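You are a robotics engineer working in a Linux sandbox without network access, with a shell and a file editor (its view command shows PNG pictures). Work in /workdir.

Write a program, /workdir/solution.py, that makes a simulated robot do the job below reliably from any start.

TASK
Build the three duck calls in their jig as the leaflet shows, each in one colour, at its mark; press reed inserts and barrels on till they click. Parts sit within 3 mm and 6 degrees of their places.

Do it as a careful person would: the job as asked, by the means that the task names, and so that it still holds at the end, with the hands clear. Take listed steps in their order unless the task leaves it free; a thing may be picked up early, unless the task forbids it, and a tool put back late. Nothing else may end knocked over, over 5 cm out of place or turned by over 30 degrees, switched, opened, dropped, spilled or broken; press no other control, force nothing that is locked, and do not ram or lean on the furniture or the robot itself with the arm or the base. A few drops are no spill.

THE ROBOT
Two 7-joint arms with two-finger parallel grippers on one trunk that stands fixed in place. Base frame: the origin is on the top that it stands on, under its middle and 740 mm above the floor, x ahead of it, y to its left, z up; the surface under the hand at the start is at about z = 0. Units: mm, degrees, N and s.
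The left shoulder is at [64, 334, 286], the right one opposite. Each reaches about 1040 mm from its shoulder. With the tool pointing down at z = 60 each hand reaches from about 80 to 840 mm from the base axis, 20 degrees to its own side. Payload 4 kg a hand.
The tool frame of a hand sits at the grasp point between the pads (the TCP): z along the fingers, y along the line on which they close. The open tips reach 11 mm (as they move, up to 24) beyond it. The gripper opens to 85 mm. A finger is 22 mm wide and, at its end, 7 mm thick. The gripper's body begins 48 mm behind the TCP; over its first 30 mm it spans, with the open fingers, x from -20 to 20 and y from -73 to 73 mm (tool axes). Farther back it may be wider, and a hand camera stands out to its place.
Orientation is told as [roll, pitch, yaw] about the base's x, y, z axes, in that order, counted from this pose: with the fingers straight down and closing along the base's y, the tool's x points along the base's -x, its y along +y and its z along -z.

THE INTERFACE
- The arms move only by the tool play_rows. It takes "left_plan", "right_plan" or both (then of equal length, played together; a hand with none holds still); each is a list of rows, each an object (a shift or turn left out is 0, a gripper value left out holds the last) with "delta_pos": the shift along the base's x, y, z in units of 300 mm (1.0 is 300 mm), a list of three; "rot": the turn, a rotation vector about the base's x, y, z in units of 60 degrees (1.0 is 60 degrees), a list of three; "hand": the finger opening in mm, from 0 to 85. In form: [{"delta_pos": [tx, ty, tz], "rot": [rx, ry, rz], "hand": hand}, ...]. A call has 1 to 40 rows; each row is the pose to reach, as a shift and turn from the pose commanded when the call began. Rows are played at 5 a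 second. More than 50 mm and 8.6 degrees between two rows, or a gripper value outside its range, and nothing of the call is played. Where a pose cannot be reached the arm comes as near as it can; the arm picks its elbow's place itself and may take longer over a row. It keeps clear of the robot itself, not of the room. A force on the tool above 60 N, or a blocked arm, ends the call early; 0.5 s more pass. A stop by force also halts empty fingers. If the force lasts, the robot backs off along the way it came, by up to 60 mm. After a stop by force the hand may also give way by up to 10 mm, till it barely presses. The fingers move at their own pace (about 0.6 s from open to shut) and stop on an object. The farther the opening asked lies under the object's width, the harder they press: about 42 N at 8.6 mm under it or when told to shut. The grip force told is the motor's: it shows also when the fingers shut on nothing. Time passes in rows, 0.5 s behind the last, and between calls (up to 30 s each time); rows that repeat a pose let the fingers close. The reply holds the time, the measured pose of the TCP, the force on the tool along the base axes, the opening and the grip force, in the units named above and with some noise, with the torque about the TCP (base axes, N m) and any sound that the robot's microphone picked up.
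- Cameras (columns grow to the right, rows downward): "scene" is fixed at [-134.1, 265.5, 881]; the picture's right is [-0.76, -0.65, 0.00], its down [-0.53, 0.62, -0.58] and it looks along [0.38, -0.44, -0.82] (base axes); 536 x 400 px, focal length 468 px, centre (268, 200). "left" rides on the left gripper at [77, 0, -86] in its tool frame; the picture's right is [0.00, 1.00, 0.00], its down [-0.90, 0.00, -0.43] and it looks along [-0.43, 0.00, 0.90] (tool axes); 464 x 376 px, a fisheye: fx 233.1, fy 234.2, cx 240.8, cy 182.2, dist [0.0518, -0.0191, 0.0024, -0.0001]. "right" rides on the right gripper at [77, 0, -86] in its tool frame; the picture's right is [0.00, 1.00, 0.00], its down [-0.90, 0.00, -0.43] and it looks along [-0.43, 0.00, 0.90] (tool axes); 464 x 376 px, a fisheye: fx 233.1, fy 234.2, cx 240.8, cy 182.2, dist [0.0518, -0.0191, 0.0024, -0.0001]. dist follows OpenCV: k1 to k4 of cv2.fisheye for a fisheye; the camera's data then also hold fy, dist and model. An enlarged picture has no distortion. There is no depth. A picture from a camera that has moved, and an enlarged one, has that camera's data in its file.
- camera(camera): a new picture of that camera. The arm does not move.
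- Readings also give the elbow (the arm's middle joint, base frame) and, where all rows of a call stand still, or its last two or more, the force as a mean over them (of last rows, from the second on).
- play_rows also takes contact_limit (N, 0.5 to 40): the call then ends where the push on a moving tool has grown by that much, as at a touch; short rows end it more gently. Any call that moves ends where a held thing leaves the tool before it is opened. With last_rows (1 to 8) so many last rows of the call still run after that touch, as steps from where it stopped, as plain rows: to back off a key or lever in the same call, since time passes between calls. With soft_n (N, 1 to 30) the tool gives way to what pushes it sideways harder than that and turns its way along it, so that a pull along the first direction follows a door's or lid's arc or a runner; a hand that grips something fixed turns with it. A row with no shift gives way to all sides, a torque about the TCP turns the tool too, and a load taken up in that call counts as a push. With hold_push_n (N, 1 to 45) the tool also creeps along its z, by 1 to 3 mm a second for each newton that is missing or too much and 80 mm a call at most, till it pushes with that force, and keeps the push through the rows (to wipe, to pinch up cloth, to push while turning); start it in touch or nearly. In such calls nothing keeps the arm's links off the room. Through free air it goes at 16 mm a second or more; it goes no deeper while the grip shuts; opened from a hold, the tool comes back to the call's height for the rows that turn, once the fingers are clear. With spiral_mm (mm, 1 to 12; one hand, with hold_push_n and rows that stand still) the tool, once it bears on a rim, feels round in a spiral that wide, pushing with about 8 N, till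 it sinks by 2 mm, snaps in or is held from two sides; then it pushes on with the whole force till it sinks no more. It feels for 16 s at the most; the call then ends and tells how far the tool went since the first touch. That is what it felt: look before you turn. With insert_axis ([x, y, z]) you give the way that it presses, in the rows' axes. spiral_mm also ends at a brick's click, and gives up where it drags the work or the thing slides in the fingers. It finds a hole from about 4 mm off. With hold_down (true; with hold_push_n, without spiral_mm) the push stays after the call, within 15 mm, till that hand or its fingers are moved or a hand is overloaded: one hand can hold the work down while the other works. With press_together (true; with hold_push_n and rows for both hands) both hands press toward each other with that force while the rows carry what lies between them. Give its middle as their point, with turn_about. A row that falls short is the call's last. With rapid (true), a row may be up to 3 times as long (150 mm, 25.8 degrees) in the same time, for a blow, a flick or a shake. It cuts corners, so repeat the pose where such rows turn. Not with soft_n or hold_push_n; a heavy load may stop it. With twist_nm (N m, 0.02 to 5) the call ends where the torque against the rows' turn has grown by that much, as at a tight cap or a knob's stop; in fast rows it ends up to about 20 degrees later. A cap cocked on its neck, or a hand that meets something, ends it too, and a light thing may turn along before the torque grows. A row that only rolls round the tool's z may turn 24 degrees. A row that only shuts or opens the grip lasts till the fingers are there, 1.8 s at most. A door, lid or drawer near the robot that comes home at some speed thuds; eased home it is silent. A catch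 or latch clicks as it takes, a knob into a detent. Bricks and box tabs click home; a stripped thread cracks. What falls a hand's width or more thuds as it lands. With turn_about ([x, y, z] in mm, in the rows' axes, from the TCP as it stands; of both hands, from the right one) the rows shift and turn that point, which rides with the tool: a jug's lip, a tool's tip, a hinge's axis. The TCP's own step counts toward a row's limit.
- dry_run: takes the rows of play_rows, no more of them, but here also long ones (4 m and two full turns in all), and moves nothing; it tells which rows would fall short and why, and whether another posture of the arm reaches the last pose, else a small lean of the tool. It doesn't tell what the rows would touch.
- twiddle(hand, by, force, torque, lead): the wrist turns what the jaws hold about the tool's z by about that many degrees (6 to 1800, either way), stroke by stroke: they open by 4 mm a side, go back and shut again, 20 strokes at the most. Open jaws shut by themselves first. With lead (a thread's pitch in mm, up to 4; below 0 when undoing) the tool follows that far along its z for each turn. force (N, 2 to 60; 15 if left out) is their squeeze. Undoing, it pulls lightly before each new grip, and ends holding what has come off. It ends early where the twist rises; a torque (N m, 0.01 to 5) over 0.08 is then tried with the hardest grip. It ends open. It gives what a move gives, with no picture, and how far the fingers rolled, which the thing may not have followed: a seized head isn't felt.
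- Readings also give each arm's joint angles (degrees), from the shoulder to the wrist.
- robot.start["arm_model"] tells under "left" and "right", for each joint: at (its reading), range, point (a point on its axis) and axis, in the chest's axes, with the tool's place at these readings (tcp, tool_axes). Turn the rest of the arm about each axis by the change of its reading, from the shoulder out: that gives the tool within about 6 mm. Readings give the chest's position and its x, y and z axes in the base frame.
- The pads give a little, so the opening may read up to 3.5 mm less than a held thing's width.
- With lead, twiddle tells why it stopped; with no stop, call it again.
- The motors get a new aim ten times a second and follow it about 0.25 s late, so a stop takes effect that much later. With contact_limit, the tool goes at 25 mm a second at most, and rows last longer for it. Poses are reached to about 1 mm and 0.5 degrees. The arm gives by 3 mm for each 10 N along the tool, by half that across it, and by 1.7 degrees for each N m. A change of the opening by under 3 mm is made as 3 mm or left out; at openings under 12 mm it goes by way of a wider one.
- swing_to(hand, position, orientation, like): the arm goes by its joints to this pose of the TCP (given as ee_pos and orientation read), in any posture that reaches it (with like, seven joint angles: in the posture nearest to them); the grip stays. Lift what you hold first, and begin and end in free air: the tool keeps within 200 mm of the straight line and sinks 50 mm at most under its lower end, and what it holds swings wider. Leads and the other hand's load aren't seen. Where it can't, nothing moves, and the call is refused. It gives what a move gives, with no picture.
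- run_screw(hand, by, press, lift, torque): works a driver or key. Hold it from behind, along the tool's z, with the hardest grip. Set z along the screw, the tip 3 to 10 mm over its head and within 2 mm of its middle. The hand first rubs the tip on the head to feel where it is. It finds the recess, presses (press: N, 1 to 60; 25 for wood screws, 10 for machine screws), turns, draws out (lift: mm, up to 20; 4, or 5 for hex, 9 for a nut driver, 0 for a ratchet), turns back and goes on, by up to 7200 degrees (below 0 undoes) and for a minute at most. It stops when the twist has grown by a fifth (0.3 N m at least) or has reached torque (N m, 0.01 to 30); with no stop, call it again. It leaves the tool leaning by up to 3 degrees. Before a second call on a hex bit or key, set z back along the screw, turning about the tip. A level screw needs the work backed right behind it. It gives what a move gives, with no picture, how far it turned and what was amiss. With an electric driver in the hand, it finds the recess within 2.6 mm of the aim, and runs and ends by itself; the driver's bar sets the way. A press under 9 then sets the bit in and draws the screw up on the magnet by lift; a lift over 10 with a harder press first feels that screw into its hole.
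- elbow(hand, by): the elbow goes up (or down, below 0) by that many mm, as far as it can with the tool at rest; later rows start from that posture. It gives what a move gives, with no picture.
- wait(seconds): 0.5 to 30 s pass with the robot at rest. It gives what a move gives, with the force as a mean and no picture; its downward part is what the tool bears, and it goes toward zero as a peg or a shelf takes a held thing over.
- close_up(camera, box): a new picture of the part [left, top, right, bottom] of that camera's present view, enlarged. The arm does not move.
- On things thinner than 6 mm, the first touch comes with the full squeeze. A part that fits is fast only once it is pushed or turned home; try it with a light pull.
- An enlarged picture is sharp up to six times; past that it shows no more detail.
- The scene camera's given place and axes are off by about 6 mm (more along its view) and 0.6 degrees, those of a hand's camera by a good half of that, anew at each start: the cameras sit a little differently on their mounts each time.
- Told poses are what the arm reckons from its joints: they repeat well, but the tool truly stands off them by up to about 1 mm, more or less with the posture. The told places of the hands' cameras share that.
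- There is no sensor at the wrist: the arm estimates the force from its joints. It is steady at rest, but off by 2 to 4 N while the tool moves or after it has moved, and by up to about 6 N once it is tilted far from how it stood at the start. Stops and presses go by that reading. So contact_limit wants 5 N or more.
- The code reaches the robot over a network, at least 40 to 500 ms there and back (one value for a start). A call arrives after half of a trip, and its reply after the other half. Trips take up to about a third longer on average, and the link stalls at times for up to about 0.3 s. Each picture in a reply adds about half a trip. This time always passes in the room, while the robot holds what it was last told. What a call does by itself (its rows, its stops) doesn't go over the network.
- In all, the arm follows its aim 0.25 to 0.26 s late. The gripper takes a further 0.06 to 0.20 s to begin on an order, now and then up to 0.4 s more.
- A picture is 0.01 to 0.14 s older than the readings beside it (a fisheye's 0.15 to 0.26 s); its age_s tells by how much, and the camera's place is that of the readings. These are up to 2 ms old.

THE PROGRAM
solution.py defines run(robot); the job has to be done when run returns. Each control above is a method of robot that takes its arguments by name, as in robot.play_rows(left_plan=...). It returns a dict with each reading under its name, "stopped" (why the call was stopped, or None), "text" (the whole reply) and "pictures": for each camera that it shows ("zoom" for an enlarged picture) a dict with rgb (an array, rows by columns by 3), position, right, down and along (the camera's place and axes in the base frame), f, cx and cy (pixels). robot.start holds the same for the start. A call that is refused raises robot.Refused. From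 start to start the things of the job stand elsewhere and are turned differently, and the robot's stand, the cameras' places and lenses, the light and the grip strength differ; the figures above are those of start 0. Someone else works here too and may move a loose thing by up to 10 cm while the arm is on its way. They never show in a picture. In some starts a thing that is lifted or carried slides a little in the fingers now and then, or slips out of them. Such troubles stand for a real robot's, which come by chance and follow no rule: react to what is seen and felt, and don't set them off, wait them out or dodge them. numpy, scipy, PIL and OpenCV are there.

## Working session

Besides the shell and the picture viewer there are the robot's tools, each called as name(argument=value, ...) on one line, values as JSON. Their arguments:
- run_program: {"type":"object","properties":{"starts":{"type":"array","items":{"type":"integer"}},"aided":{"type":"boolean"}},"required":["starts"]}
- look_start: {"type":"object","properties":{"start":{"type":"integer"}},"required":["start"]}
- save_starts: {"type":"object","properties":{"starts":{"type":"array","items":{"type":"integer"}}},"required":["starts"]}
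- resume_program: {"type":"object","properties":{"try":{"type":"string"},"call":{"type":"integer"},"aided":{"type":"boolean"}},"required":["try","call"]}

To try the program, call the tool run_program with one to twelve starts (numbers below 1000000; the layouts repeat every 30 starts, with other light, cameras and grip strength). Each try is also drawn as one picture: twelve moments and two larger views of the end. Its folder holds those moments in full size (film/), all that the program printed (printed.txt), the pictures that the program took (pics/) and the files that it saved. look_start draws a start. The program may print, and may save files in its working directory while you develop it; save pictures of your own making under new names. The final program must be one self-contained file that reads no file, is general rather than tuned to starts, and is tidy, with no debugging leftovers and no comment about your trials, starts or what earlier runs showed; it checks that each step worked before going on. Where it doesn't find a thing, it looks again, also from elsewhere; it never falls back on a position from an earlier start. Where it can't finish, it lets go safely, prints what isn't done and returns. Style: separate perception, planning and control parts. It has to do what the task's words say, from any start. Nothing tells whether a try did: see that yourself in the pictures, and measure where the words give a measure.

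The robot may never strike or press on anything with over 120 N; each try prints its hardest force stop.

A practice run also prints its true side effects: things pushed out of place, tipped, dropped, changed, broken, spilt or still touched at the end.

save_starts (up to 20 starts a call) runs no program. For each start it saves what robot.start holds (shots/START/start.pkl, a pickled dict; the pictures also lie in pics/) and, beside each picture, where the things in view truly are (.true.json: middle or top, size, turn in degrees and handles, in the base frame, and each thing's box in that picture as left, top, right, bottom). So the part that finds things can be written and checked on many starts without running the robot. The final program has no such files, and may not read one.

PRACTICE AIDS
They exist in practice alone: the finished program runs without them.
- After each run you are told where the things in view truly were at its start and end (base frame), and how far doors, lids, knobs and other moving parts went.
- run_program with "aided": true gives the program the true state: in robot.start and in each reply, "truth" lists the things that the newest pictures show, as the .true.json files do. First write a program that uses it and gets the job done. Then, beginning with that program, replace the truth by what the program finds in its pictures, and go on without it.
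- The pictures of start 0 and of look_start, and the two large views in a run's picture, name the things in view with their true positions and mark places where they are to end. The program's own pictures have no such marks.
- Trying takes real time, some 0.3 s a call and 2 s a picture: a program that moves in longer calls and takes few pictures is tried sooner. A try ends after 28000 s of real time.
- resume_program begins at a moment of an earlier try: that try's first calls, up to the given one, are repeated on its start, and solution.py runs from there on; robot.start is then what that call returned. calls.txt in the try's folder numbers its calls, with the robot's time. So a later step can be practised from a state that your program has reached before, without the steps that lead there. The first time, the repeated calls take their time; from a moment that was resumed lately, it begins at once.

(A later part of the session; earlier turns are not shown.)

```bash
cd /workdir; cat src/g_job.py
```

```text
# ======================================================================================
# Control: getting about and looking
# ======================================================================================

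# Where the left hand looks at the table from (x, y, yaw); the right hand mirrors it. Each view is made of tiles.
STATIONS = ((230, 500, -90), (310, 330, 90), (230, 40, 90), (400, 190, -90))
MORE_STATIONS = ((90, 590, -30), (430, 500, -120), (200, 180, 170), (470, 60, 120))
TILES = [(x, y, x + 130, y + 130) for y in (2, 112) for x in (56, 176, 296)]


class Rig:
    """Both arms with their cameras."""

    def __init__(self, robot, scene):
        self.link = Link(robot)
        self.hands = {side: Hand(side, self.link) for side in SIDES}
        self.arms = {side: ArmModel(side, robot.start) for side in SIDES}
        self.cameras = {side: Camera(side, robot.start) for side in SIDES}
        self.planner = Planner(self.arms, scene)

    def rise(self, hand):
        if origin(hand.pose)[2] < HIGH - 5:
            hand.go(self.arms[hand.side].raised(hand.pose, HIGH), rest=0)

    def swing(self, side, posture):
        """Go to a posture high over the table, in swings short enough to stay near their chords."""
        hand, arm = self.hands[side], self.arms[side]
        if np.linalg.norm(origin(hand.pose) - origin(arm.pose(posture))) < 4 and np.abs(hand.posture - posture).max() < 12:
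            return
        self.rise(hand)
        start = hand.posture
        count = int(np.abs(posture - start)[:6].max() / 60) + 1
        for t in np.arange(1, count + 1) / count:
            q = start + t * (posture - start)
            pose = arm.pose(q)
            hand.swing(at_height(pose, max(origin(pose)[2], HIGH)), q)

    def travel(self, side, posture):
        """Bring one arm to a posture, with the other out of its way. Returns its hand."""
        for other in SIDES:
            if other != side:
                self.swing(other, self.planner.parked[other])
        self.rise(self.hands[side])
        if self.planner.swing_room(side, posture, self.hands[side].posture) < 0:
            self.swing(side, self.planner.parked[side])
        self.swing(side, posture)
        return self.hands[side]

    def park(self):
        for hand in self.hands.values():
            self.rise(hand)
        for side in sorted(SIDES, key=lambda side: -origin(self.hands[side].pose)[1] * self.arms[side].outward):
            self.swing(side, self.planner.parked[side])

    def robot_spheres(self):
        rods = [rod for side in SIDES for rod in self.arms[side].rods(self.hands[side].posture)[:4]]
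        centres, radii = rod_spheres([*MAST, *rods])
        for hand in self.hands.values():
            spheres = hand_spheres(hand.opening)
            centres, radii = np.vstack([centres, placed(hand.pose, spheres[:, :3])]), np.r_[radii, spheres[:, 3]]
        return centres, radii

    def look(self, hand, points, tag=""):
        """An enlarged view of the points."""
        camera = self.cameras[hand.side]
        return View(camera, hand.pose, [hand.zoom(camera.box(hand.pose, points))], self.robot_spheres())

    def survey(self, stations):
        """Wide views of the table from high up, with each hand in turn."""
        views = []
        for side in SIDES:
            outward, camera, shots = self.arms[side].outward, self.cameras[side], []
            for x, y, yaw in stations:
                hand = self.travel(side, self.planner.hover_posture(side, tool_pose((x, y * outward, HIGH), yaw=yaw * outward)))
                hand.set_fingers(85)
                shots.append((hand.pose, [hand.zoom(box) for box in TILES], self.robot_spheres()))
            if camera.table is None:
                camera.learn_table([picture for _, pictures, _ in shots for picture in pictures])
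            views += [View(camera, *shot) for shot in shots]
        return views

    def study(self, *regions, sides=SIDES, tag=""):
        """For each region (a set of points), close views from two sides and two heights."""
        place, views = np.vstack(regions).mean(0), [[] for _ in regions]
        options = {side: self.planner.viewpoints(side, place) for side in sides}
        side = min(options, key=lambda side: options[side][0])
        for posture, poses in options[side][1]:
            hand = self.travel(side, posture)
            for pose in poses:
                hand.go(pose, opening=85, rest=2)
                for seen, points in zip(views, regions):
                    seen.append(self.look(hand, points, tag))
        return views


class Stocktaker:
    """Keeps the scene up to date."""

    def __init__(self, rig, scene):
        self.rig, self.scene = rig, scene
        self.calibrated = False

    def calibrate_cameras(self):
        """View the jig and the shut fingers with each hand, and fit the cameras to that."""
        jig, seen = self.scene.jig, []
        for side, hand in self.rig.hands.items():
            views, = self.rig.study(placed(jig.pose, JIG.corners), sides=[side], tag="jig")
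            hand.set_fingers(0)
            fingers = Thing("fingers", FINGER_FACES, hand.pose)
            finger_view = self.rig.look(hand, placed(fingers.pose, FINGER_FACES.corners), "fingers")
            pose = calibrate(self.rig.cameras[side], jig, views, fingers, finger_view)
            if pose is None:
                self.scene.jig = None
                raise Trouble(f"the {side} camera's views of the jig don't agree")
            seen.append(pose)
        mean = blend(*seen, 0.5)
        jig.pose = shift(origin(mean) * (1, 1, 0)) @ turn(Z, heading(mean[:3, 0]))
        self.calibrated = True

    def examine(self, part, place):
        """Look closely for a part at a place. If it isn't there, it is left without a pose."""
        reach = part.shape.length / 2 + 22
        views, = self.rig.study(place + lattice((-reach, reach), (-reach, reach), (-reach / 3, reach / 3)), tag="study " + part.name)
        part.pose = None
        if views and self.scene.examine(views, part, place):
            self.scene.adopt(part)

    def track_down(self, part, views):
        """Examine a part where it seems to be, and then wherever else the views suggest."""
        if part.pose is not None:
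            self.examine(part, part.middle)
        if part.pose is None:
            for place in self.scene.likely_places(views, part):
                self.examine(part, place)
                if part.pose is not None:
                    self.scene.leads[part.name] = part.middle
                    break

    def take_stock(self, doubted=()):
        """Find everything anew, with a close look at the doubted parts; look from more places for what doesn't show."""
        scene, views = self.scene, []
        for stations in (STATIONS, MORE_STATIONS):
            views += self.rig.survey(stations)
            scene.find_leaflet(views)
            if scene.leaflet and not scene.jig:
                scene.find_jig(views)
            if not scene.jig:
                continue
            scene.find_parts(views)
            if not self.calibrated:
                self.calibrate_cameras()
                scene.find_parts(views)
            if scene.block and any(part.kind is INSERT for part in scene.loose):
                scene.read_block(*self.rig.study(placed(scene.block.pose, BLOCK.corners * (1, 1, 3.7)), tag="block"))
            for part in scene.loose:
                if part.pose is None or part in doubted:
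                    self.track_down(part, views)
            if all(part.pose is not None for part in scene.parts):
                return
        if not scene.jig:
            raise Trouble("the jig or the leaflet wasn't found")

    def check(self, kind):
        """Measure the calls' top parts of one kind. Returns those that aren't home after all."""
        parts = [call[-1] for call in self.scene.calls.values() if call and call[-1].kind is kind]
        regions = [placed(part.pose, kind.shape.middle + 1.4 * (kind.shape.corners - kind.shape.middle)) for part in parts]
        for part, views in zip(parts, self.rig.study(*regions, tag="check") if parts else []):
            self.scene.verify(views, part)
        return [part for part in parts if part in self.scene.loose]


# ======================================================================================
# Control: handling one part
# ======================================================================================

HOVER = 45.0    # how high over its call a part is looked at
TOUCH = 9.0     # the push at which a part stands on something
SEATING = 15.0  # the push that seats a part after its click
PRESS = 40.0    # the hardest push for a click
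REGRIPS = 2     # how often the fingers move up when no click comes
FEELING = (((0, 0),),  # where to try after each look: along the pads, and across them
           ((0, 0), (1.6, 0), (-1.6, 0)),
           ((0, 0), (3.2, 0), (-3.2, 0), (0, 1.6), (0, -1.6), (4.8, 0), (-4.8, 0), (2, 1.6), (-2, 1.6), (2, -1.6), (-2, -1.6)))


class Errand:
    """One hand takes one part along a plan."""

    def __init__(self, rig, scene, part, plan):
        self.rig, self.scene, self.part, self.plan = rig, scene, part, plan
        self.kind, self.hand = part.kind, rig.hands[plan.side]
        self.held = None      # the part's pose in the tool frame
        self.taken_at = None  # the tool's pose at the grasp
        self.backed = True    # the part stands on something, so the fingers may open
        self.touched = False  # a touch has told how high it is

    @property
    def pose(self):
        return self.hand.pose @ self.held

    @property
    def rest(self):
        """How far above home the part is."""
        return origin(self.pose)[2] - self.kind.home

    @property
    def holding(self):
        return abs(self.hand.opening - self.plan.hold.width) < 2.5

    def tool_for(self, pose):
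        return pose @ inverse(self.held)

    def require_hold(self):
        if not self.holding:
            raise Trouble(f"the {self.part.name} isn't between the fingers")

    def perform(self, action):
        """Go to the part and act on it. Whatever happens, the hand ends empty and clear of it."""
        self.rig.travel(self.plan.side, self.plan.posture)
        self.locate()
        try:
            action(self)
        except Exception:
            if not self.backed and self.holding:
                self.put_back()
            raise
        finally:
            if self.held is not None:
                self.scene.leads[self.part.name] = self.part.at(self.pose).middle
            self.let_go()

    def locate(self):
        """Hover over the part and look at it till the hand stands right."""
        part = self.part
        for _ in range(3):
            before = part.pose
            self.hand.go(backed_off(part.pose @ self.plan.grip), opening=self.plan.hold.opening, rest=2)
            points = placed(part.pose, part.shape.corners)
            view = self.rig.look(self.hand, np.vstack([points + (9, 9, 0), points - (9, 9, 0)]), "pick")
            if not self.scene.find_near(view, part) or np.linalg.norm(rotvec_between(before, part.pose)) > 20:
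                break
            if np.linalg.norm(origin(part.pose) - origin(before)) < 6:
                return
        raise Trouble(f"the {part.name} isn't where it was")

    def feel_towards(self, tool, tries=2):
        """Move with care; returns whether the hand arrived. The force reading is rough, so one stop may be no touch."""
        for _ in range(tries):
            stopped = self.hand.move(tool, step=10, contact_limit=8)["stopped"]
            if not stopped or np.linalg.norm(origin(self.hand.pose - tool)) < 2:
                return True
            note("stopped short", origin(self.hand.pose - tool), self.hand.push)
        return False

    def reach_around(self, grasp):
        """Bring the fingers around the part. Where their backs catch on a neighbour, they go the last bit narrower."""
        self.hand.tare()
        if not all(self.feel_towards(backed_off(grasp, distance)) for distance in (45, 8)):
            return False
        arrived = self.feel_towards(grasp, tries=1)
        self.hand.set_fingers(self.plan.hold.width + 4)
        return arrived or self.feel_towards(grasp)

    def grasp(self):
        hand, part = self.hand, self.part
        grasp = part.pose @ self.plan.grip
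        if not self.reach_around(grasp):
            raise Trouble(f"the fingers met something on the way to the {part.name}")
        hand.set_fingers(0)
        note("grip", hand.opening, origin(hand.pose) - origin(grasp), hand.push)
        self.require_hold()
        part.pose = shift(-hand.pose[:3, 1] * local(hand.pose, part.middle)[1]) @ part.pose
        self.held, self.taken_at = inverse(hand.pose) @ part.pose, hand.pose

    def carry(self):
        hand, route = self.hand, self.plan.route
        self.backed = self.part.pressed = False
        hand.go(shift(25 * Z) @ hand.pose, step=10, rest=0)
        hand.go(at_height(hand.pose, origin(route[0])[2]), *route[1:], step=28, rest=0)
        self.require_hold()

    def set_down(self, tool):
        """Lower the tool from above till the part touches down. It should at this pose, but may hang lower."""
        self.hand.move(at_height(tool, origin(self.hand.pose)[2]), shift(80 * Z) @ tool, step=15)
        self.hand.tare()
        for _ in range(2):
            self.hand.move(shift(-4 * Z) @ tool, step=3, contact_limit=6)
        note("set down", origin(self.hand.pose - tool), self.hand.push)
        self.backed = True

    def put_back(self):
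        hand, route = self.hand, self.plan.route
        nearest = np.argmin(np.linalg.norm(origin(route - hand.pose), axis=1)
                            + np.linalg.norm(rotvec_between(route, hand.pose), axis=1))
        hand.move(at_height(hand.pose, origin(route[0])[2]), *route[nearest::-1], step=28)
        self.set_down(self.taken_at)

    def ease_off(self):
        """Give way till the hand hardly pushes."""
        for _ in range(4):
            if np.linalg.norm(self.hand.push) < 5 or not self.holding:
                break
            self.hand.nudge(self.hand.push * (GIVE / 2, GIVE / 2, GIVE) * 0.9)

    def let_go(self):
        hand = self.hand
        self.ease_off()
        hand.set_fingers(max(self.plan.hold.opening, min(hand.opening + 8, 85)))
        hand.go(backed_off(hand.pose), step=15, rest=2)

    def grip_higher(self):
        """Take a part that stands in its call a little higher up."""
        hand = self.hand
        self.ease_off()
        pose = self.pose
        hand.set_fingers(self.plan.hold.width + 6)
        hand.go(shift(3.5 * Z) @ hand.pose, rest=2)
        hand.set_fingers(0)
        self.require_hold()
        self.held = inverse(hand.pose) @ pose
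        hand.tare()

    def sight(self):
        """From above the goal, see how the part sits in the hand. Returns the goal as this hand sees it."""
        hand, part, goal = self.hand, self.part, self.plan.goal
        hand.go(self.tool_for(at_height(goal, self.kind.entry + HOVER)), step=15, rest=2)
        self.require_hold()
        part.pose = self.pose
        ring = circle(origin(goal) * (1, 1, 0) + 22 * Z, 50, 8)[0]
        view = self.rig.look(hand, np.vstack([placed(part.pose, part.shape.corners), ring]), "hover")
        seen = fit_held(view, part, hand.pose, hand.opening, self.touched)
        if seen is None:
            raise Trouble(f"the {part.name} has turned in the fingers")
        self.held = inverse(hand.pose) @ seen
        return self.scene.seen_goal(view, goal)

    def lower(self, goal):
        """Lower the part into its call, as far as it goes without pressing."""
        hand, kind = self.hand, self.kind
        hand.go(self.tool_for(at_height(goal, kind.entry + 15)), step=12)
        for height in (9, 3):
            hand.nudge(origin(at_height(goal, kind.entry + height) - self.pose) * (0.6, 0.6, 1))
        hand.tare()
        way = (origin(goal - self.pose) + kind.tight * Z) * (0.5, 0.5, 1)
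        hand.move(shift(way) @ hand.pose, step=3, contact_limit=7)
        note("lowered", origin(self.pose - goal), hand.push)

    def push_down(self, depth):
        """Push the part down till it clicks or stops, at most till it is depth above home."""
        hand, kind, link = self.hand, self.kind, self.rig.link
        link.clicked = False
        for _ in range(50):
            limit = PRESS if kind.clicks and self.rest < kind.tight else TOUCH
            if hand.push[2] > (SEATING if link.clicked else limit) or self.rest < depth or not self.holding:
                break
            hand.nudge(-2 * Z)
        self.part.pressed |= link.clicked
        note("pressed", origin(self.pose - self.plan.goal), hand.push, link.clicked)
        self.require_hold()
        self.backed = link.clicked or self.rest < max(kind.tight - 3, 3.5, depth + 3)

    def press(self, depth):
        """Push the part down. Where a hard push gives no click, the fingertips may rest on the call, so they move up."""
        def stalled():
            return self.backed and not self.part.pressed and self.hand.push[2] > PRESS

        self.push_down(depth)
        for _ in range(REGRIPS):
            if stalled():
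                self.grip_higher()
                self.push_down(depth)
        self.part.pressed |= stalled()

    def heed_touch(self):
        """The ledge that the part stands on tells how far it has slid in the fingers."""
        foot = origin(self.pose)[2]
        slid = min((foot - ledge for ledge in self.kind.ledges), key=lambda slid: abs(slid - 1))
        self.touched = -6 < slid < 12
        if self.touched:
            self.held = inverse(self.hand.pose) @ shift(-slid * Z) @ self.pose

    def put_on(self, depth=-8.0):
        """Carry the part to its call and put it on; where it meets a rim, look again and feel around."""
        if self.held is None:
            self.grasp()
        self.carry()
        for offsets in FEELING:
            goal = self.sight()
            for offset in offsets:
                self.lower(shift(level_axes(self.hand.pose)[:3, :2] @ offset) @ goal)
                self.press(depth)
                if self.backed:
                    return
            self.heed_touch()
        raise Trouble(f"the {self.part.name} doesn't go on")

    def stand_on(self):
        """Put the part on only till it stands in its call."""
        self.put_on(self.kind.tight - 1)

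    def press_home(self):
        """Turn a part that stands in its call to face the right way, and press it home."""
        self.grasp()
        foot = origin(self.pose)
        turned = [*(self.plan.route[1:] @ self.held), self.plan.goal]
        self.hand.go(*(self.tool_for(moved_to(pose, foot)) for pose in turned))
        self.hand.tare()
        self.press(-8.0)
        if not self.backed:
            self.put_on()

    def lay_down(self):
        self.grasp()
        self.carry()
        self.set_down(self.tool_for(self.plan.goal))

    def stroke(self):
        hand, touch = self.hand, self.part.pose @ self.plan.grip
        hand.go(backed_off(touch, 20), shift(8 * Z) @ touch, step=12)
        hand.tare()
        if not hand.move(shift(-6 * Z) @ touch, step=2, contact_limit=5)["stopped"]:
            raise Trouble(f"the {self.part.name} isn't under the fingertips")
        hand.nudge(-1.5 * Z)
        note("roll", origin(hand.pose - touch), hand.push)
        hand.move(shift(origin(self.plan.route[1] - self.plan.route[0])) @ hand.pose, step=3, rest=2)
        note("rolled", origin(hand.pose - touch), hand.push)
        hand.go(shift(10 * Z) @ hand.pose, step=3)


# ======================================================================================
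# Control: the job
# ======================================================================================

STEPS = 10    # errands for one part, before the other calls get their turn
TROUBLES = 3  # the same for errands that go wrong in a row
ROUNDS = 4    # turns that each call gets in one step of the leaflet


class Job:
    def __init__(self, robot):
        self.scene = Scene()
        self.rig = Rig(robot, self.scene)
        self.stocktaker = Stocktaker(self.rig, self.scene)
        self.up_to_date = False
        self.doubted = []

    def waiting(self, kind):
        """The colours of the calls whose next part is of this kind."""
        return [colour for colour, call in self.scene.calls.items() if len(call) == KINDS.index(kind)]

    def candidates(self, kind, colour):
        """The loose parts that can go on a call next, the nearest first."""
        parts = [part for part in self.scene.loose
                 if part.kind is kind and part.colour in (colour, "brass") and part.pose is not None]
        return sorted(parts, key=lambda part: np.linalg.norm(part.middle - origin(self.scene.home(kind, colour))))

    def options(self, part, colour, variety, stuck):
        """Errands that bring a part nearer to its place: a plan or None, and what is done.

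        The most direct comes first, unless the job is stuck there.
        """
        planner, kind, home = self.rig.planner, part.kind, self.scene.home(part.kind, colour)
        goals = home[None] if kind.keyed and part.upright else home @ turn(Z, np.arange(0, 360, 30.0))
        if kind.clicks and self.scene.place_of(part):
            yield from ((planner.transfer(part, goals, awkward, variety), Errand.press_home) for awkward in (False, True))
            return
        action = Errand.stand_on if kind.keyed and not part.upright else Errand.put_on
        direct = planner.transfer(part, goals, False, variety), action
        if not stuck:
            yield direct
        if not (part.upright and part.kind is INSERT):
            yield planner.detour(part, goals, variety), Errand.lay_down
        yield direct
        if part.lying:
            yield planner.way_out(part, goals), Errand.stroke
        yield planner.transfer(part, goals, True, variety), action

    def advance(self, kind, colour, variety, stuck):
        """Bring a call's next part home, or nearer to it. Returns whether there was a way."""
        options = ((part, *option) for part in self.candidates(kind, colour)
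                   for option in self.options(part, colour, variety, stuck))
        part, plan, action = next((option for option in options if option[1]), (None,) * 3)
        if plan is None:
            note("TROUBLE no way", kind.name, colour, len(self.candidates(kind, colour)))
            return False
        self.doubted = [other for other in self.scene.loose if other.name == part.name]
        note("==", part.name, plan.side, plan.cost, action.__name__, tool_angles(part.pose @ plan.grip), tool_angles(plan.goal @ plan.grip))
        errand = Errand(self.rig, self.scene, part, plan)
        errand.perform(action)
        part.pose = plan.goal
        if action in (Errand.put_on, Errand.press_home):
            if self.scene.shows(self.rig.look(errand.hand, placed(part.pose, part.shape.corners * 1.3), "done"), part):
                self.scene.adopt(part)
            if part in self.scene.loose:
                raise Trouble(f"the {part.name} isn't home")
        else:
            self.stocktaker.examine(part, part.middle)
            if part.pose is None:
                raise Trouble(f"the {part.name} isn't where it was left")
        return True

    def build(self, kind, colour, patience):
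        """Give a call its next part; after any trouble, take stock and try again."""
        troubles = 0
        for _ in range(STEPS):
            try:
                if not self.up_to_date:
                    self.stocktaker.take_stock(self.doubted)
                    self.up_to_date = True
                if colour not in self.waiting(kind) or troubles == TROUBLES:
                    return
                if not self.advance(kind, colour, variety=2.0 * (troubles + patience), stuck=troubles == TROUBLES - 1):
                    return
                troubles = 0
            except Trouble as trouble:
                print(f"{colour} call: {trouble}")
                note("TROUBLE", self.rig.link.readings["clock"], trouble)
                self.up_to_date, troubles = False, troubles + 1
                if troubles > TROUBLES:
                    return

    def stage(self, kind):
        """One step of the leaflet, for all the calls that are ready for it."""
        for patience in range(ROUNDS):
            for colour in self.waiting(kind):
                self.build(kind, colour, patience)
            try:
                self.doubted = self.stocktaker.check(kind)
                if not self.waiting(kind):
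                    return
            except Trouble as trouble:
                print(f"Checking the {kind.name}s: {trouble}")
            note("TROUBLE check", [p.name for p in self.doubted])
            self.up_to_date = False

    def work(self):
        try:
            self.rig.park()
            for kind in KINDS:
                self.stage(kind)
            self.rig.park()
        except Exception as error:  # errands let go by themselves, so the hands are empty here
            print(f"Stopped: {error}")
        self.report()

    def report(self):
        for colour, call in self.scene.calls.items():
            if len(call) < len(KINDS):
                print(f"Not done: the {colour} call lacks its {', '.join(kind.name for kind in KINDS[len(call):])}.")


def run(robot):
    Job(robot).work()
```

```bash
cd /workdir; sed -n 1,380p src/d_perception.py
```

```text
# ======================================================================================
# Perception
# ======================================================================================

SURE = 0.9     # score of a fit that shows a part beyond doubt
LIKELY = 0.65  # score that is enough where the part is expected


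def log_colour(rgb):
    """Redness, yellowness and brightness, as logarithms."""
    red, green, blue = np.log(rgb + 6.0).transpose(2, 0, 1)
    return np.dstack([red - green, green - blue, 0.3 * red + 0.6 * green + 0.1 * blue])


def over(value, threshold, softness):
    return np.clip(0.5 + (value - threshold) / (2 * softness), 0, 1)


def tint_map(image, tint):
    """How well each pixel of a levelled image matches a tint, from 0 to 1."""
    red, yellow, bright = image.transpose(2, 0, 1)
    if tint == "green":
        return over(0.4 * np.minimum(yellow, 0.3) - red, 0.29, 0.08)
    if tint == "orange":
        return over(red - 0.12 * np.minimum(yellow, 1.2), 0.13, 0.06)
    if tint == "white":
        return over(-red, 0.11, 0.04) * over(red, -0.34, 0.06) * over(-yellow, 0.14, 0.06) * over(bright, -1.4, 0.2)
    if tint == "brass":
        return over(yellow, 0.36, 0.2) * over(red, -0.12, 0.06) * over(-red, -0.26, 0.06)
    if tint == "reed":
        return over(red, -0.3, 0.05) * over(-red, -0.06, 0.05) * over(-yellow, -0.12, 0.08)
    if tint == "cork":
        return over(red, -0.02, 0.06) * over(yellow, 0.1, 0.08)
    if tint == "pale":
        return over(-red, 0.05, 0.03) * over(red, -0.16, 0.03) * over(yellow, -0.18, 0.05) * over(bright, 0.0, 0.08)
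    if tint == "dark":
        return over(-bright, 0.28, 0.15) * over(red, -0.14, 0.08)
    return np.maximum.reduce([tint_map(image, colour) for colour in COLOURS])


class Camera:
    """A hand's camera: where it sits, and how the table looks to it."""

    def __init__(self, side, start):
        self.lens = start["pictures"][side]
        tool = tool_pose(start[f"{side}_ee_pos"], *start[f"{side}_orientation"])
        self.mount = inverse(tool) @ pose_from(self.lens["position"], [self.lens[k] for k in ("right", "down", "along")])
        self.correction = np.eye(4)
        self.table = None

    def box(self, tool, points, border=6):
        """A square part of the fisheye picture that holds the points."""
        x, y, z = local(tool @ self.mount @ self.correction, points).T
        r = np.hypot(x, y) + 1e-9
        angle = np.arctan2(r, z)
        angle = angle * np.polyval([*self.lens["dist"][::-1], 1], angle ** 2)
        pixels = np.c_[self.lens["cx"] + self.lens["f"] * angle * x / r, self.lens["cy"] + self.lens["fy"] * angle * y / r]
        size = np.array(self.lens["rgb"].shape[1::-1])
        half = np.clip(np.ptp(pixels, axis=0).max() / 2 + border, 40, 150)
        centre = np.clip((pixels.min(0) + pixels.max(0)) / 2, half, size - half)
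        return np.r_[centre - half, centre + half]

    def learn_table(self, pictures):
        """The commonest hue in pictures from high up is the table's."""
        hues = np.vstack([log_colour(cv2.resize(p["rgb"], (58, 58), interpolation=cv2.INTER_AREA).astype(np.float32))
                          .reshape(-1, 3)[:, :2] for p in pictures])
        counts, *bins = np.histogram2d(*hues.T, bins=(np.arange(0.1, 0.8, 0.02), np.arange(0.1, 1.2, 0.03)))
        peak = np.unravel_index(cv2.GaussianBlur(counts, (0, 0), 1.5).argmax(), counts.shape)
        hue = np.array([edges[i] for edges, i in zip(bins, peak)])
        for _ in range(3):
            hue = np.median(hues[(np.abs(hues - hue) < (0.08, 0.14)).all(1)], axis=0)
        self.table = hue

    def levelled(self, picture):
        """The picture in log colours relative to the table, whatever its exposure."""
        image = log_colour(cv2.GaussianBlur(picture["rgb"].astype(np.float32), (0, 0), 0.8))
        image[..., :2] -= self.table
        table = (np.abs(image[..., :2]) < (0.06, 0.12)).all(-1)
        image[..., 2] -= np.percentile(image[..., 2][table] if table.mean() > 0.04 else image[..., 2], 65)
        return image


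class View:
    """One or more enlarged pictures from one place, joined into one image."""

    def __init__(self, camera, tool, pictures, robot_spheres):
        self.camera, self.robot_spheres = camera, robot_spheres
        self.told = tool @ camera.mount
        self.focal = float(np.median([p["f"] for p in pictures])) * (1 if len(pictures) == 1 else 0.8)
        scales = [self.focal / p["f"] for p in pictures]
        lows = np.array([(-p["cx"] * k, -p["cy"] * k) for p, k in zip(pictures, scales)])
        highs = lows + [np.multiply(p["rgb"].shape[1::-1], k) for p, k in zip(pictures, scales)]
        self.centre = -lows.min(0) - 0.5
        self.size = tuple(int(v) for v in np.round(highs.max(0) - lows.min(0)))
        self.image = np.zeros((*self.size[::-1], 3), np.float32)
        self.filled = np.zeros(self.size[::-1], np.uint8)
        for picture, k, low in sorted(zip(pictures, scales, lows - lows.min(0)), key=lambda item: -item[1]):
            warp = np.c_[k * np.eye(2), low + (k - 1) / 2]
            inside = cv2.warpAffine(np.ones(picture["rgb"].shape[:2], np.uint8), warp, self.size, flags=cv2.INTER_NEAREST)
            tile = cv2.warpAffine(camera.levelled(picture), warp, self.size, borderMode=cv2.BORDER_REPLICATE)
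            self.image[inside > 0], self.filled = tile[inside > 0], self.filled | inside
        self.maps = {}

    @property
    def pose(self):
        return self.told @ self.camera.correction

    def unmasked(self):
        """The same view, for things that the robot doesn't hide."""
        view = copy.copy(self)
        view.robot_spheres = np.zeros((0, 3)), np.zeros(0)
        return view

    def without(self, things):
        """The same view, blank wherever it shows the robot or one of the things."""
        view = copy.copy(self)
        view.filled, view.maps = self.filled.copy(), {}
        centres, radii = self.robot_spheres
        balls = centres[:, None] + radii[:, None, None] * unit(lattice(*[(-1, 0, 1)] * 3))
        for points in [*balls, *(placed(thing.pose, thing.shape.hull) for thing in things)]:
            points = points[local(self.pose, points)[:, 2] > 30]
            if len(points):
                outline = cv2.convexHull(np.rint(self.project(points)).astype(np.int32))
                cv2.fillConvexPoly(view.filled, outline, 0)
                cv2.polylines(view.filled, [outline], True, 0, 7)
        return view

    def project(self, points, pose=None):
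        seen = local(self.pose if pose is None else pose, points)
        return self.centre + self.focal * seen[..., :2] / np.maximum(seen[..., 2:], 1.0)

    def read(self, image, pixels):
        """The image's values at the pixels, zero outside."""
        column, row = np.moveaxis(np.clip(np.rint(pixels), -1, self.size).astype(int), -1, 0)
        inside = (column >= 0) & (row >= 0) & (column < self.size[0]) & (row < self.size[1])
        return image[row * inside, column * inside] * inside

    def tint(self, name):
        if name not in self.maps:
            self.maps[name] = (255 * tint_map(self.image, name)).astype(np.uint8) * self.filled
        return self.maps[name]

    def hidden(self, points, things, margin, steps=30):
        """Which points are hidden by the robot, or by the things grown by the margin."""
        rays = origin(self.pose) - points
        reach = np.linalg.norm(rays, axis=-1) - 30
        rays = unit(rays)
        centres, radii = self.robot_spheres
        along = rays @ centres.T - (rays * points).sum(-1)[:, None]
        squared = (centres ** 2).sum(-1) - 2 * points @ centres.T + (points ** 2).sum(-1)[:, None]
        nearest = np.clip(along, 0, reach[:, None])
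        hidden = (squared - 2 * nearest * along + nearest ** 2 < (radii + 3) ** 2).any(1)
        for thing in things:
            size = np.linalg.norm(placed(thing.pose, thing.shape.corners) - thing.middle, axis=1).max() + margin
            closest = ((thing.middle - points) * rays).sum(-1)
            near = np.flatnonzero(np.linalg.norm(np.cross(thing.middle - points, rays), axis=-1) < size)
            t = np.clip(closest[near, None] + np.linspace(-size, size, steps), 0, reach[near, None])
            march = points[near, None] + t[..., None] * rays[near, None]
            hidden[near] |= thing.depth(march).max(1, initial=-np.inf) > -margin
        return hidden


def showing(views, tint, points, doubt=0.0):
    """The mean match of the tint over groups of points (..., points, 3), in all the views together.

    doubt is a number of further views that are taken to show nothing.
    """
    total = seen = 0.0
    for view in views:
        pixels = view.project(points)
        total, seen = total + view.read(view.tint(tint), pixels).mean(-1) / 255, seen + view.read(view.filled, pixels).mean(-1)
    return total / np.maximum(seen + doubt, 0.5)


def rate(views, shape, tint, poses):
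    """For each pose, how well the shape shows there: its tint inside and not around it.

    Agreement of several views counts for more.
    """
    core = placed(poses, shape.core)
    total, weight = np.zeros(len(poses)), np.zeros(len(poses))
    for view in views:
        seen = view.read(view.filled, view.project(core)).mean(1)
        index = np.flatnonzero(seen > 0.5)
        inside = view.read(view.tint(tint), view.project(core[index])).mean(1) / 255 / seen[index]
        pixels = view.project(shape.surround(poses[index], origin(view.pose)))
        around = (view.read(view.tint(tint), pixels) / 255 + 0.4 * (1 - view.read(view.filled, pixels))).mean(2)
        total[index] += seen[index] ** 3 * inside * (1 - (around.mean(1) + around.max(1)) / 2)
        weight[index] += seen[index] ** 3
    return total / (weight + (0.5 if len(views) > 1 else 0.01))


def best_apart(shape, poses, scores, keep, apart):
    """The indices of the best poses whose middles lie apart."""
    middles, scores, best = placed(poses, shape.middle[None])[:, 0], scores.copy(), []
    while len(best) < keep and scores.max(initial=0) > 0.05:
        best.append(scores.argmax())
        scores[np.linalg.norm(middles - middles[best[-1]], axis=1) < apart] = 0
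    return best


def in_batches(rating, poses):
    return np.concatenate([np.zeros(0), *(rating(poses[i:i + 8000]) for i in range(0, len(poses), 8000))])


def search(rating, shape, seeds, spread, keep=4):
    """The best distinct poses near the seeds, as (score, pose); spread is in mm and in degrees."""
    best, random = seeds[best_apart(shape, seeds, in_batches(rating, seeds), keep, 25)], np.random.default_rng(0)
    if not len(best):
        return []
    for scale in (1, 1, 0.6, 0.35, 0.2):
        steps = random.normal(size=(80, 3)) * scale
        steps[0] = 0
        pivot = shift(placed(best, shape.middle[None]))
        trials = (pivot @ shift(steps * (spread[0], spread[0], 0)) @ turn(Z, steps[:, 2] * spread[1])
                  @ inverse(pivot) @ best[:, None])
        scores = rating(trials.reshape(-1, 4, 4)).reshape(len(best), -1)
        best, scores = trials[np.arange(len(best)), scores.argmax(1)], scores.max(1)
    return [(scores[i], best[i]) for i in best_apart(shape, best, scores, keep, 12)]


def seed_poses(views, shape, tint, stances, spots):
    """The stances, with the shape's middle over those spots at which some view shows the tint."""
    seeds = []
    for stance in stances:
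        middle = placed(stance, shape.middle[None])[0]
        probes = spots[:, None] + placed(stance, shape.core[::len(shape.core) // 6 + 1]) - middle * (1, 1, 0)
        likely = np.zeros(len(spots), bool)
        for view in views:
            likely |= view.read(view.tint(tint), view.project(probes)).mean(1) > 110
        seeds.append(shift(spots[likely] - middle * (1, 1, 0)) @ stance)
    return np.concatenate(seeds)


@dataclass
class Match:
    """Edges of a model (points, in its own frame) and where they were found in one view."""
    view: View
    points: np.ndarray
    pixels: np.ndarray
    normals: np.ndarray

    def errors(self, pose, camera=None):
        return ((self.view.project(placed(pose, self.points), camera) - self.pixels) * self.normals).sum(1)


def in_sight(view, thing, points, others):
    """Which points on a thing (in its own frame) are hidden neither by itself nor by anything else."""
    towards = unit(local(thing.pose, origin(view.pose)) - points)
    free = thing.shape.depth(points[:, None] + np.geomspace(0.5, 90, 40)[:, None] * towards[:, None]).max(1) < 0.25
    return free & ~view.hidden(placed(thing.pose, points), others, 1.5, 40)


def visible_edges(view, thing, others):
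    """A match whose pixels are where the view should show the thing's edges."""
    points, tangents = thing.shape.edges(local(thing.pose, origin(view.pose)))
    pixels = view.project(placed(thing.pose, points))
    along = unit(view.project(placed(thing.pose, points + 0.1 * tangents)) - pixels)
    keep = np.all([view.read(view.filled, pixels + step) for step in ((5, 5), (-5, -5))], axis=0)
    keep &= in_sight(view, thing, points, others)
    return Match(view, points[keep], pixels[keep], along[keep][:, ::-1] * (1, -1))


def edge_profiles(match, reach):
    """How sharply the image changes across each edge point, every half pixel out to the reach."""
    across = np.arange(-reach - 0.5, reach + 0.6, 0.5)[None, :, None] * match.normals[:, None]
    profile = 0
    for slide in (-1.5, 0, 1.5):
        where = (match.pixels[:, None] + slide * match.normals[:, None, ::-1] * (1, -1) + across).astype(np.float32)
        profile = profile + cv2.remap(match.view.image, where[..., 0], where[..., 1], cv2.INTER_LINEAR) / 3
    rgb = np.exp(profile @ ((0.7, -0.3, -0.3), (0.1, 0.1, -0.9), (1, 1, 1))) * (0.65, 0.6, 0.35)
    level = np.linalg.norm(rgb.mean(1, keepdims=True), axis=2)
    return np.linalg.norm(rgb[:, 2:] - rgb[:, :-2], axis=2) / (level + 0.08)


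def found_edges(match, reach):
    """The match with its pixels moved to the sharpest edge within reach; points without one are left out."""
    sharpness = edge_profiles(match, reach)
    offsets = np.arange(-reach, reach + 0.1, 0.5)
    rows = np.arange(len(sharpness))
    peak = np.clip(np.argmax(sharpness * np.exp(-0.5 * (offsets / reach) ** 2), 1), 1, len(offsets) - 2)
    before, top, after = (sharpness[rows, peak + i] for i in (-1, 0, 1))
    offset = offsets[peak] + 0.25 * (before - after) / np.minimum(before - 2 * top + after, -1e-6)
    keep = (top > 0.022) & (top >= before) & (top >= after)
    return Match(match.view, match.points[keep], (match.pixels + offset[:, None] * match.normals)[keep], match.normals[keep])


def fit(views, thing, spread, others=(), frame=None):
    """Move a thing till its edges lie on those in the views.

    spread tells how far it may be off: three shifts and three turns, in the frame (the base's axes
    at its middle, if none). Returns its pose, the share of its edges that were found, and the matches.
    """
    frame = shift(thing.middle) if frame is None else frame
    spread = np.asarray(spread, float)
    free = np.eye(6)[spread > 0] * spread
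    random = np.random.default_rng(0)

    def pose_at(x):
        step = x @ free
        return frame @ shift(step[:3]) @ twist(step[3:]) @ inverse(frame) @ thing.pose

    def expected(x):
        trial = thing.at(pose_at(x))
        return [match for match in (visible_edges(view, trial, others) for view in views) if len(match.points) > 8]

    def errors(x, matches):
        return np.concatenate([match.errors(pose_at(x)) for match in matches])

    x = np.zeros(len(free))
    for scale in (1.0, 0.3):
        matches = expected(x)
        if not matches:
            return thing.pose, 0.0, []
        slopes = np.array([errors(x + 0.05 * step, matches) for step in np.eye(len(x))]) / 0.05
        reach = int(np.clip(2.5 * scale * np.linalg.norm(slopes, axis=0).max(), 4, 70))
        sharpness = np.vstack([edge_profiles(match, reach) for match in matches])
        sharpness = sharpness / (sharpness + 0.07)
        elite, width = np.zeros((1, len(x))), scale
        for _ in range(5):
            trials = elite[random.integers(len(elite), size=1500)] + random.normal(size=(1500, len(x))) * width
            trials[:len(elite)] = elite
            blurred = cv2.GaussianBlur(sharpness, (0, 1), max(1.0, 0.25 * reach * width / scale))
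            columns = np.clip(np.rint(2 * (trials @ slopes + reach)), 0, 4 * reach).astype(int)
            merit = blurred[np.arange(len(blurred)), columns].mean(1) - 0.002 * ((x + trials) ** 2).sum(1)
            elite, width = trials[np.argsort(-merit)[:40]], width * 0.5
        x = x + elite[0]
    for reach in (3, 2):
        wanted = expected(x)
        matches = [found_edges(match, reach) for match in wanted]
        if sum(len(match.points) for match in matches) < 12:
            return thing.pose, 0.0, []
        x = least_squares(lambda x: np.r_[errors(x, matches), np.repeat(x * 0.35, 16)], x,
                          loss="soft_l1", f_scale=0.5, max_nfev=8).x
    count = max(sum(len(match.points) for match in wanted), 50 * len(views))
    return pose_at(x), (np.abs(errors(x, matches)) < 1).sum() / count, matches


def edge_support(views, thing, spread, others):
    """The share of a thing's edges that is found in the three views that show it best."""
    return sum(sorted(fit([view], thing, spread, others)[1] for view in views)[-3:]) / min(3, len(views))


def fit_held(view, part, tool, opening, height_known):
    """The pose of an upright part between the fingers, or None if it has swung round in them.

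    One view hardly tells a part that sits further back from one that has slid down. So small
    differences are taken for the former and large ones for the latter, unless a touch has told its height.
    """
    views, tip, half = [view.unmasked()], fingertip(opening), opening / 2
    hand = [Thing("hand", Box(*corners), tool) for corners in (
        ((-10, half + 2.5, tip - 60), (10, half + 20, tip - 1)), ((-10, -half - 20, tip - 60), (10, -half - 2.5, tip - 1)),
        ((-19, -40, -80), (19, 40, -47)))]
    pads = shift(origin(tool) + (tip - 8) * axis_of(tool)) @ level_axes(tool)
    if height_known:
        starts = [(x * pads[:3, 0], (1.5, 0.3, 0.2, 0, 0.5, 0)) for x in (0, -3, 3, -6, 6)]
    else:
        starts = [(0 * Z, (0.8, 0.3, 0.2, 0, 0.3, 0)), *((z * Z, (0.25, 0.3, 1.3, 0, 0.3, 0)) for z in (-2.5, -5, -8))]
    found, upright = [], 0.0
    for offset, spread in starts:
        pose, share, _ = fit(views, part.at(shift(offset) @ part.pose), spread, hand, pads)
        aside, _, up = np.abs(origin(pose - part.pose) @ pads[:3, :3])
        found.append((share - (0.01 * aside if height_known else 0.04 * aside ** 2 + min(0.05 * up, 0.1)), pose))
        upright = max(upright, share)
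    note("held", *[f"{s:.2f}{(origin(p - part.pose) @ pads[:3, :3]).round(1)}" for s, p in found])
    swings = pads @ turn(Y, np.arange(-105, 106, 15.0)) @ inverse(pads) @ part.pose
    fits = [fit(views, part.at(pose), (0.8, 0.3, 1.3, 0, 5, 0), hand, pads) for pose in swings]
    share, pose = best_of((share, pose) for pose, share, _ in fits)
    note("swing", upright, share, angle_between(axis_of(pose), Z))
    swung = share > upright + 0.1 and angle_between(axis_of(pose), Z) > 12
    return None if swung or upright < 0.24 else best_of(found)[1]


def calibrate(camera, jig, views, fingers, finger_view):
    """Set a camera's correction so that its views of the jig and of its own fingers agree.

    Returns the jig's pose, or None if they don't.
    """
```

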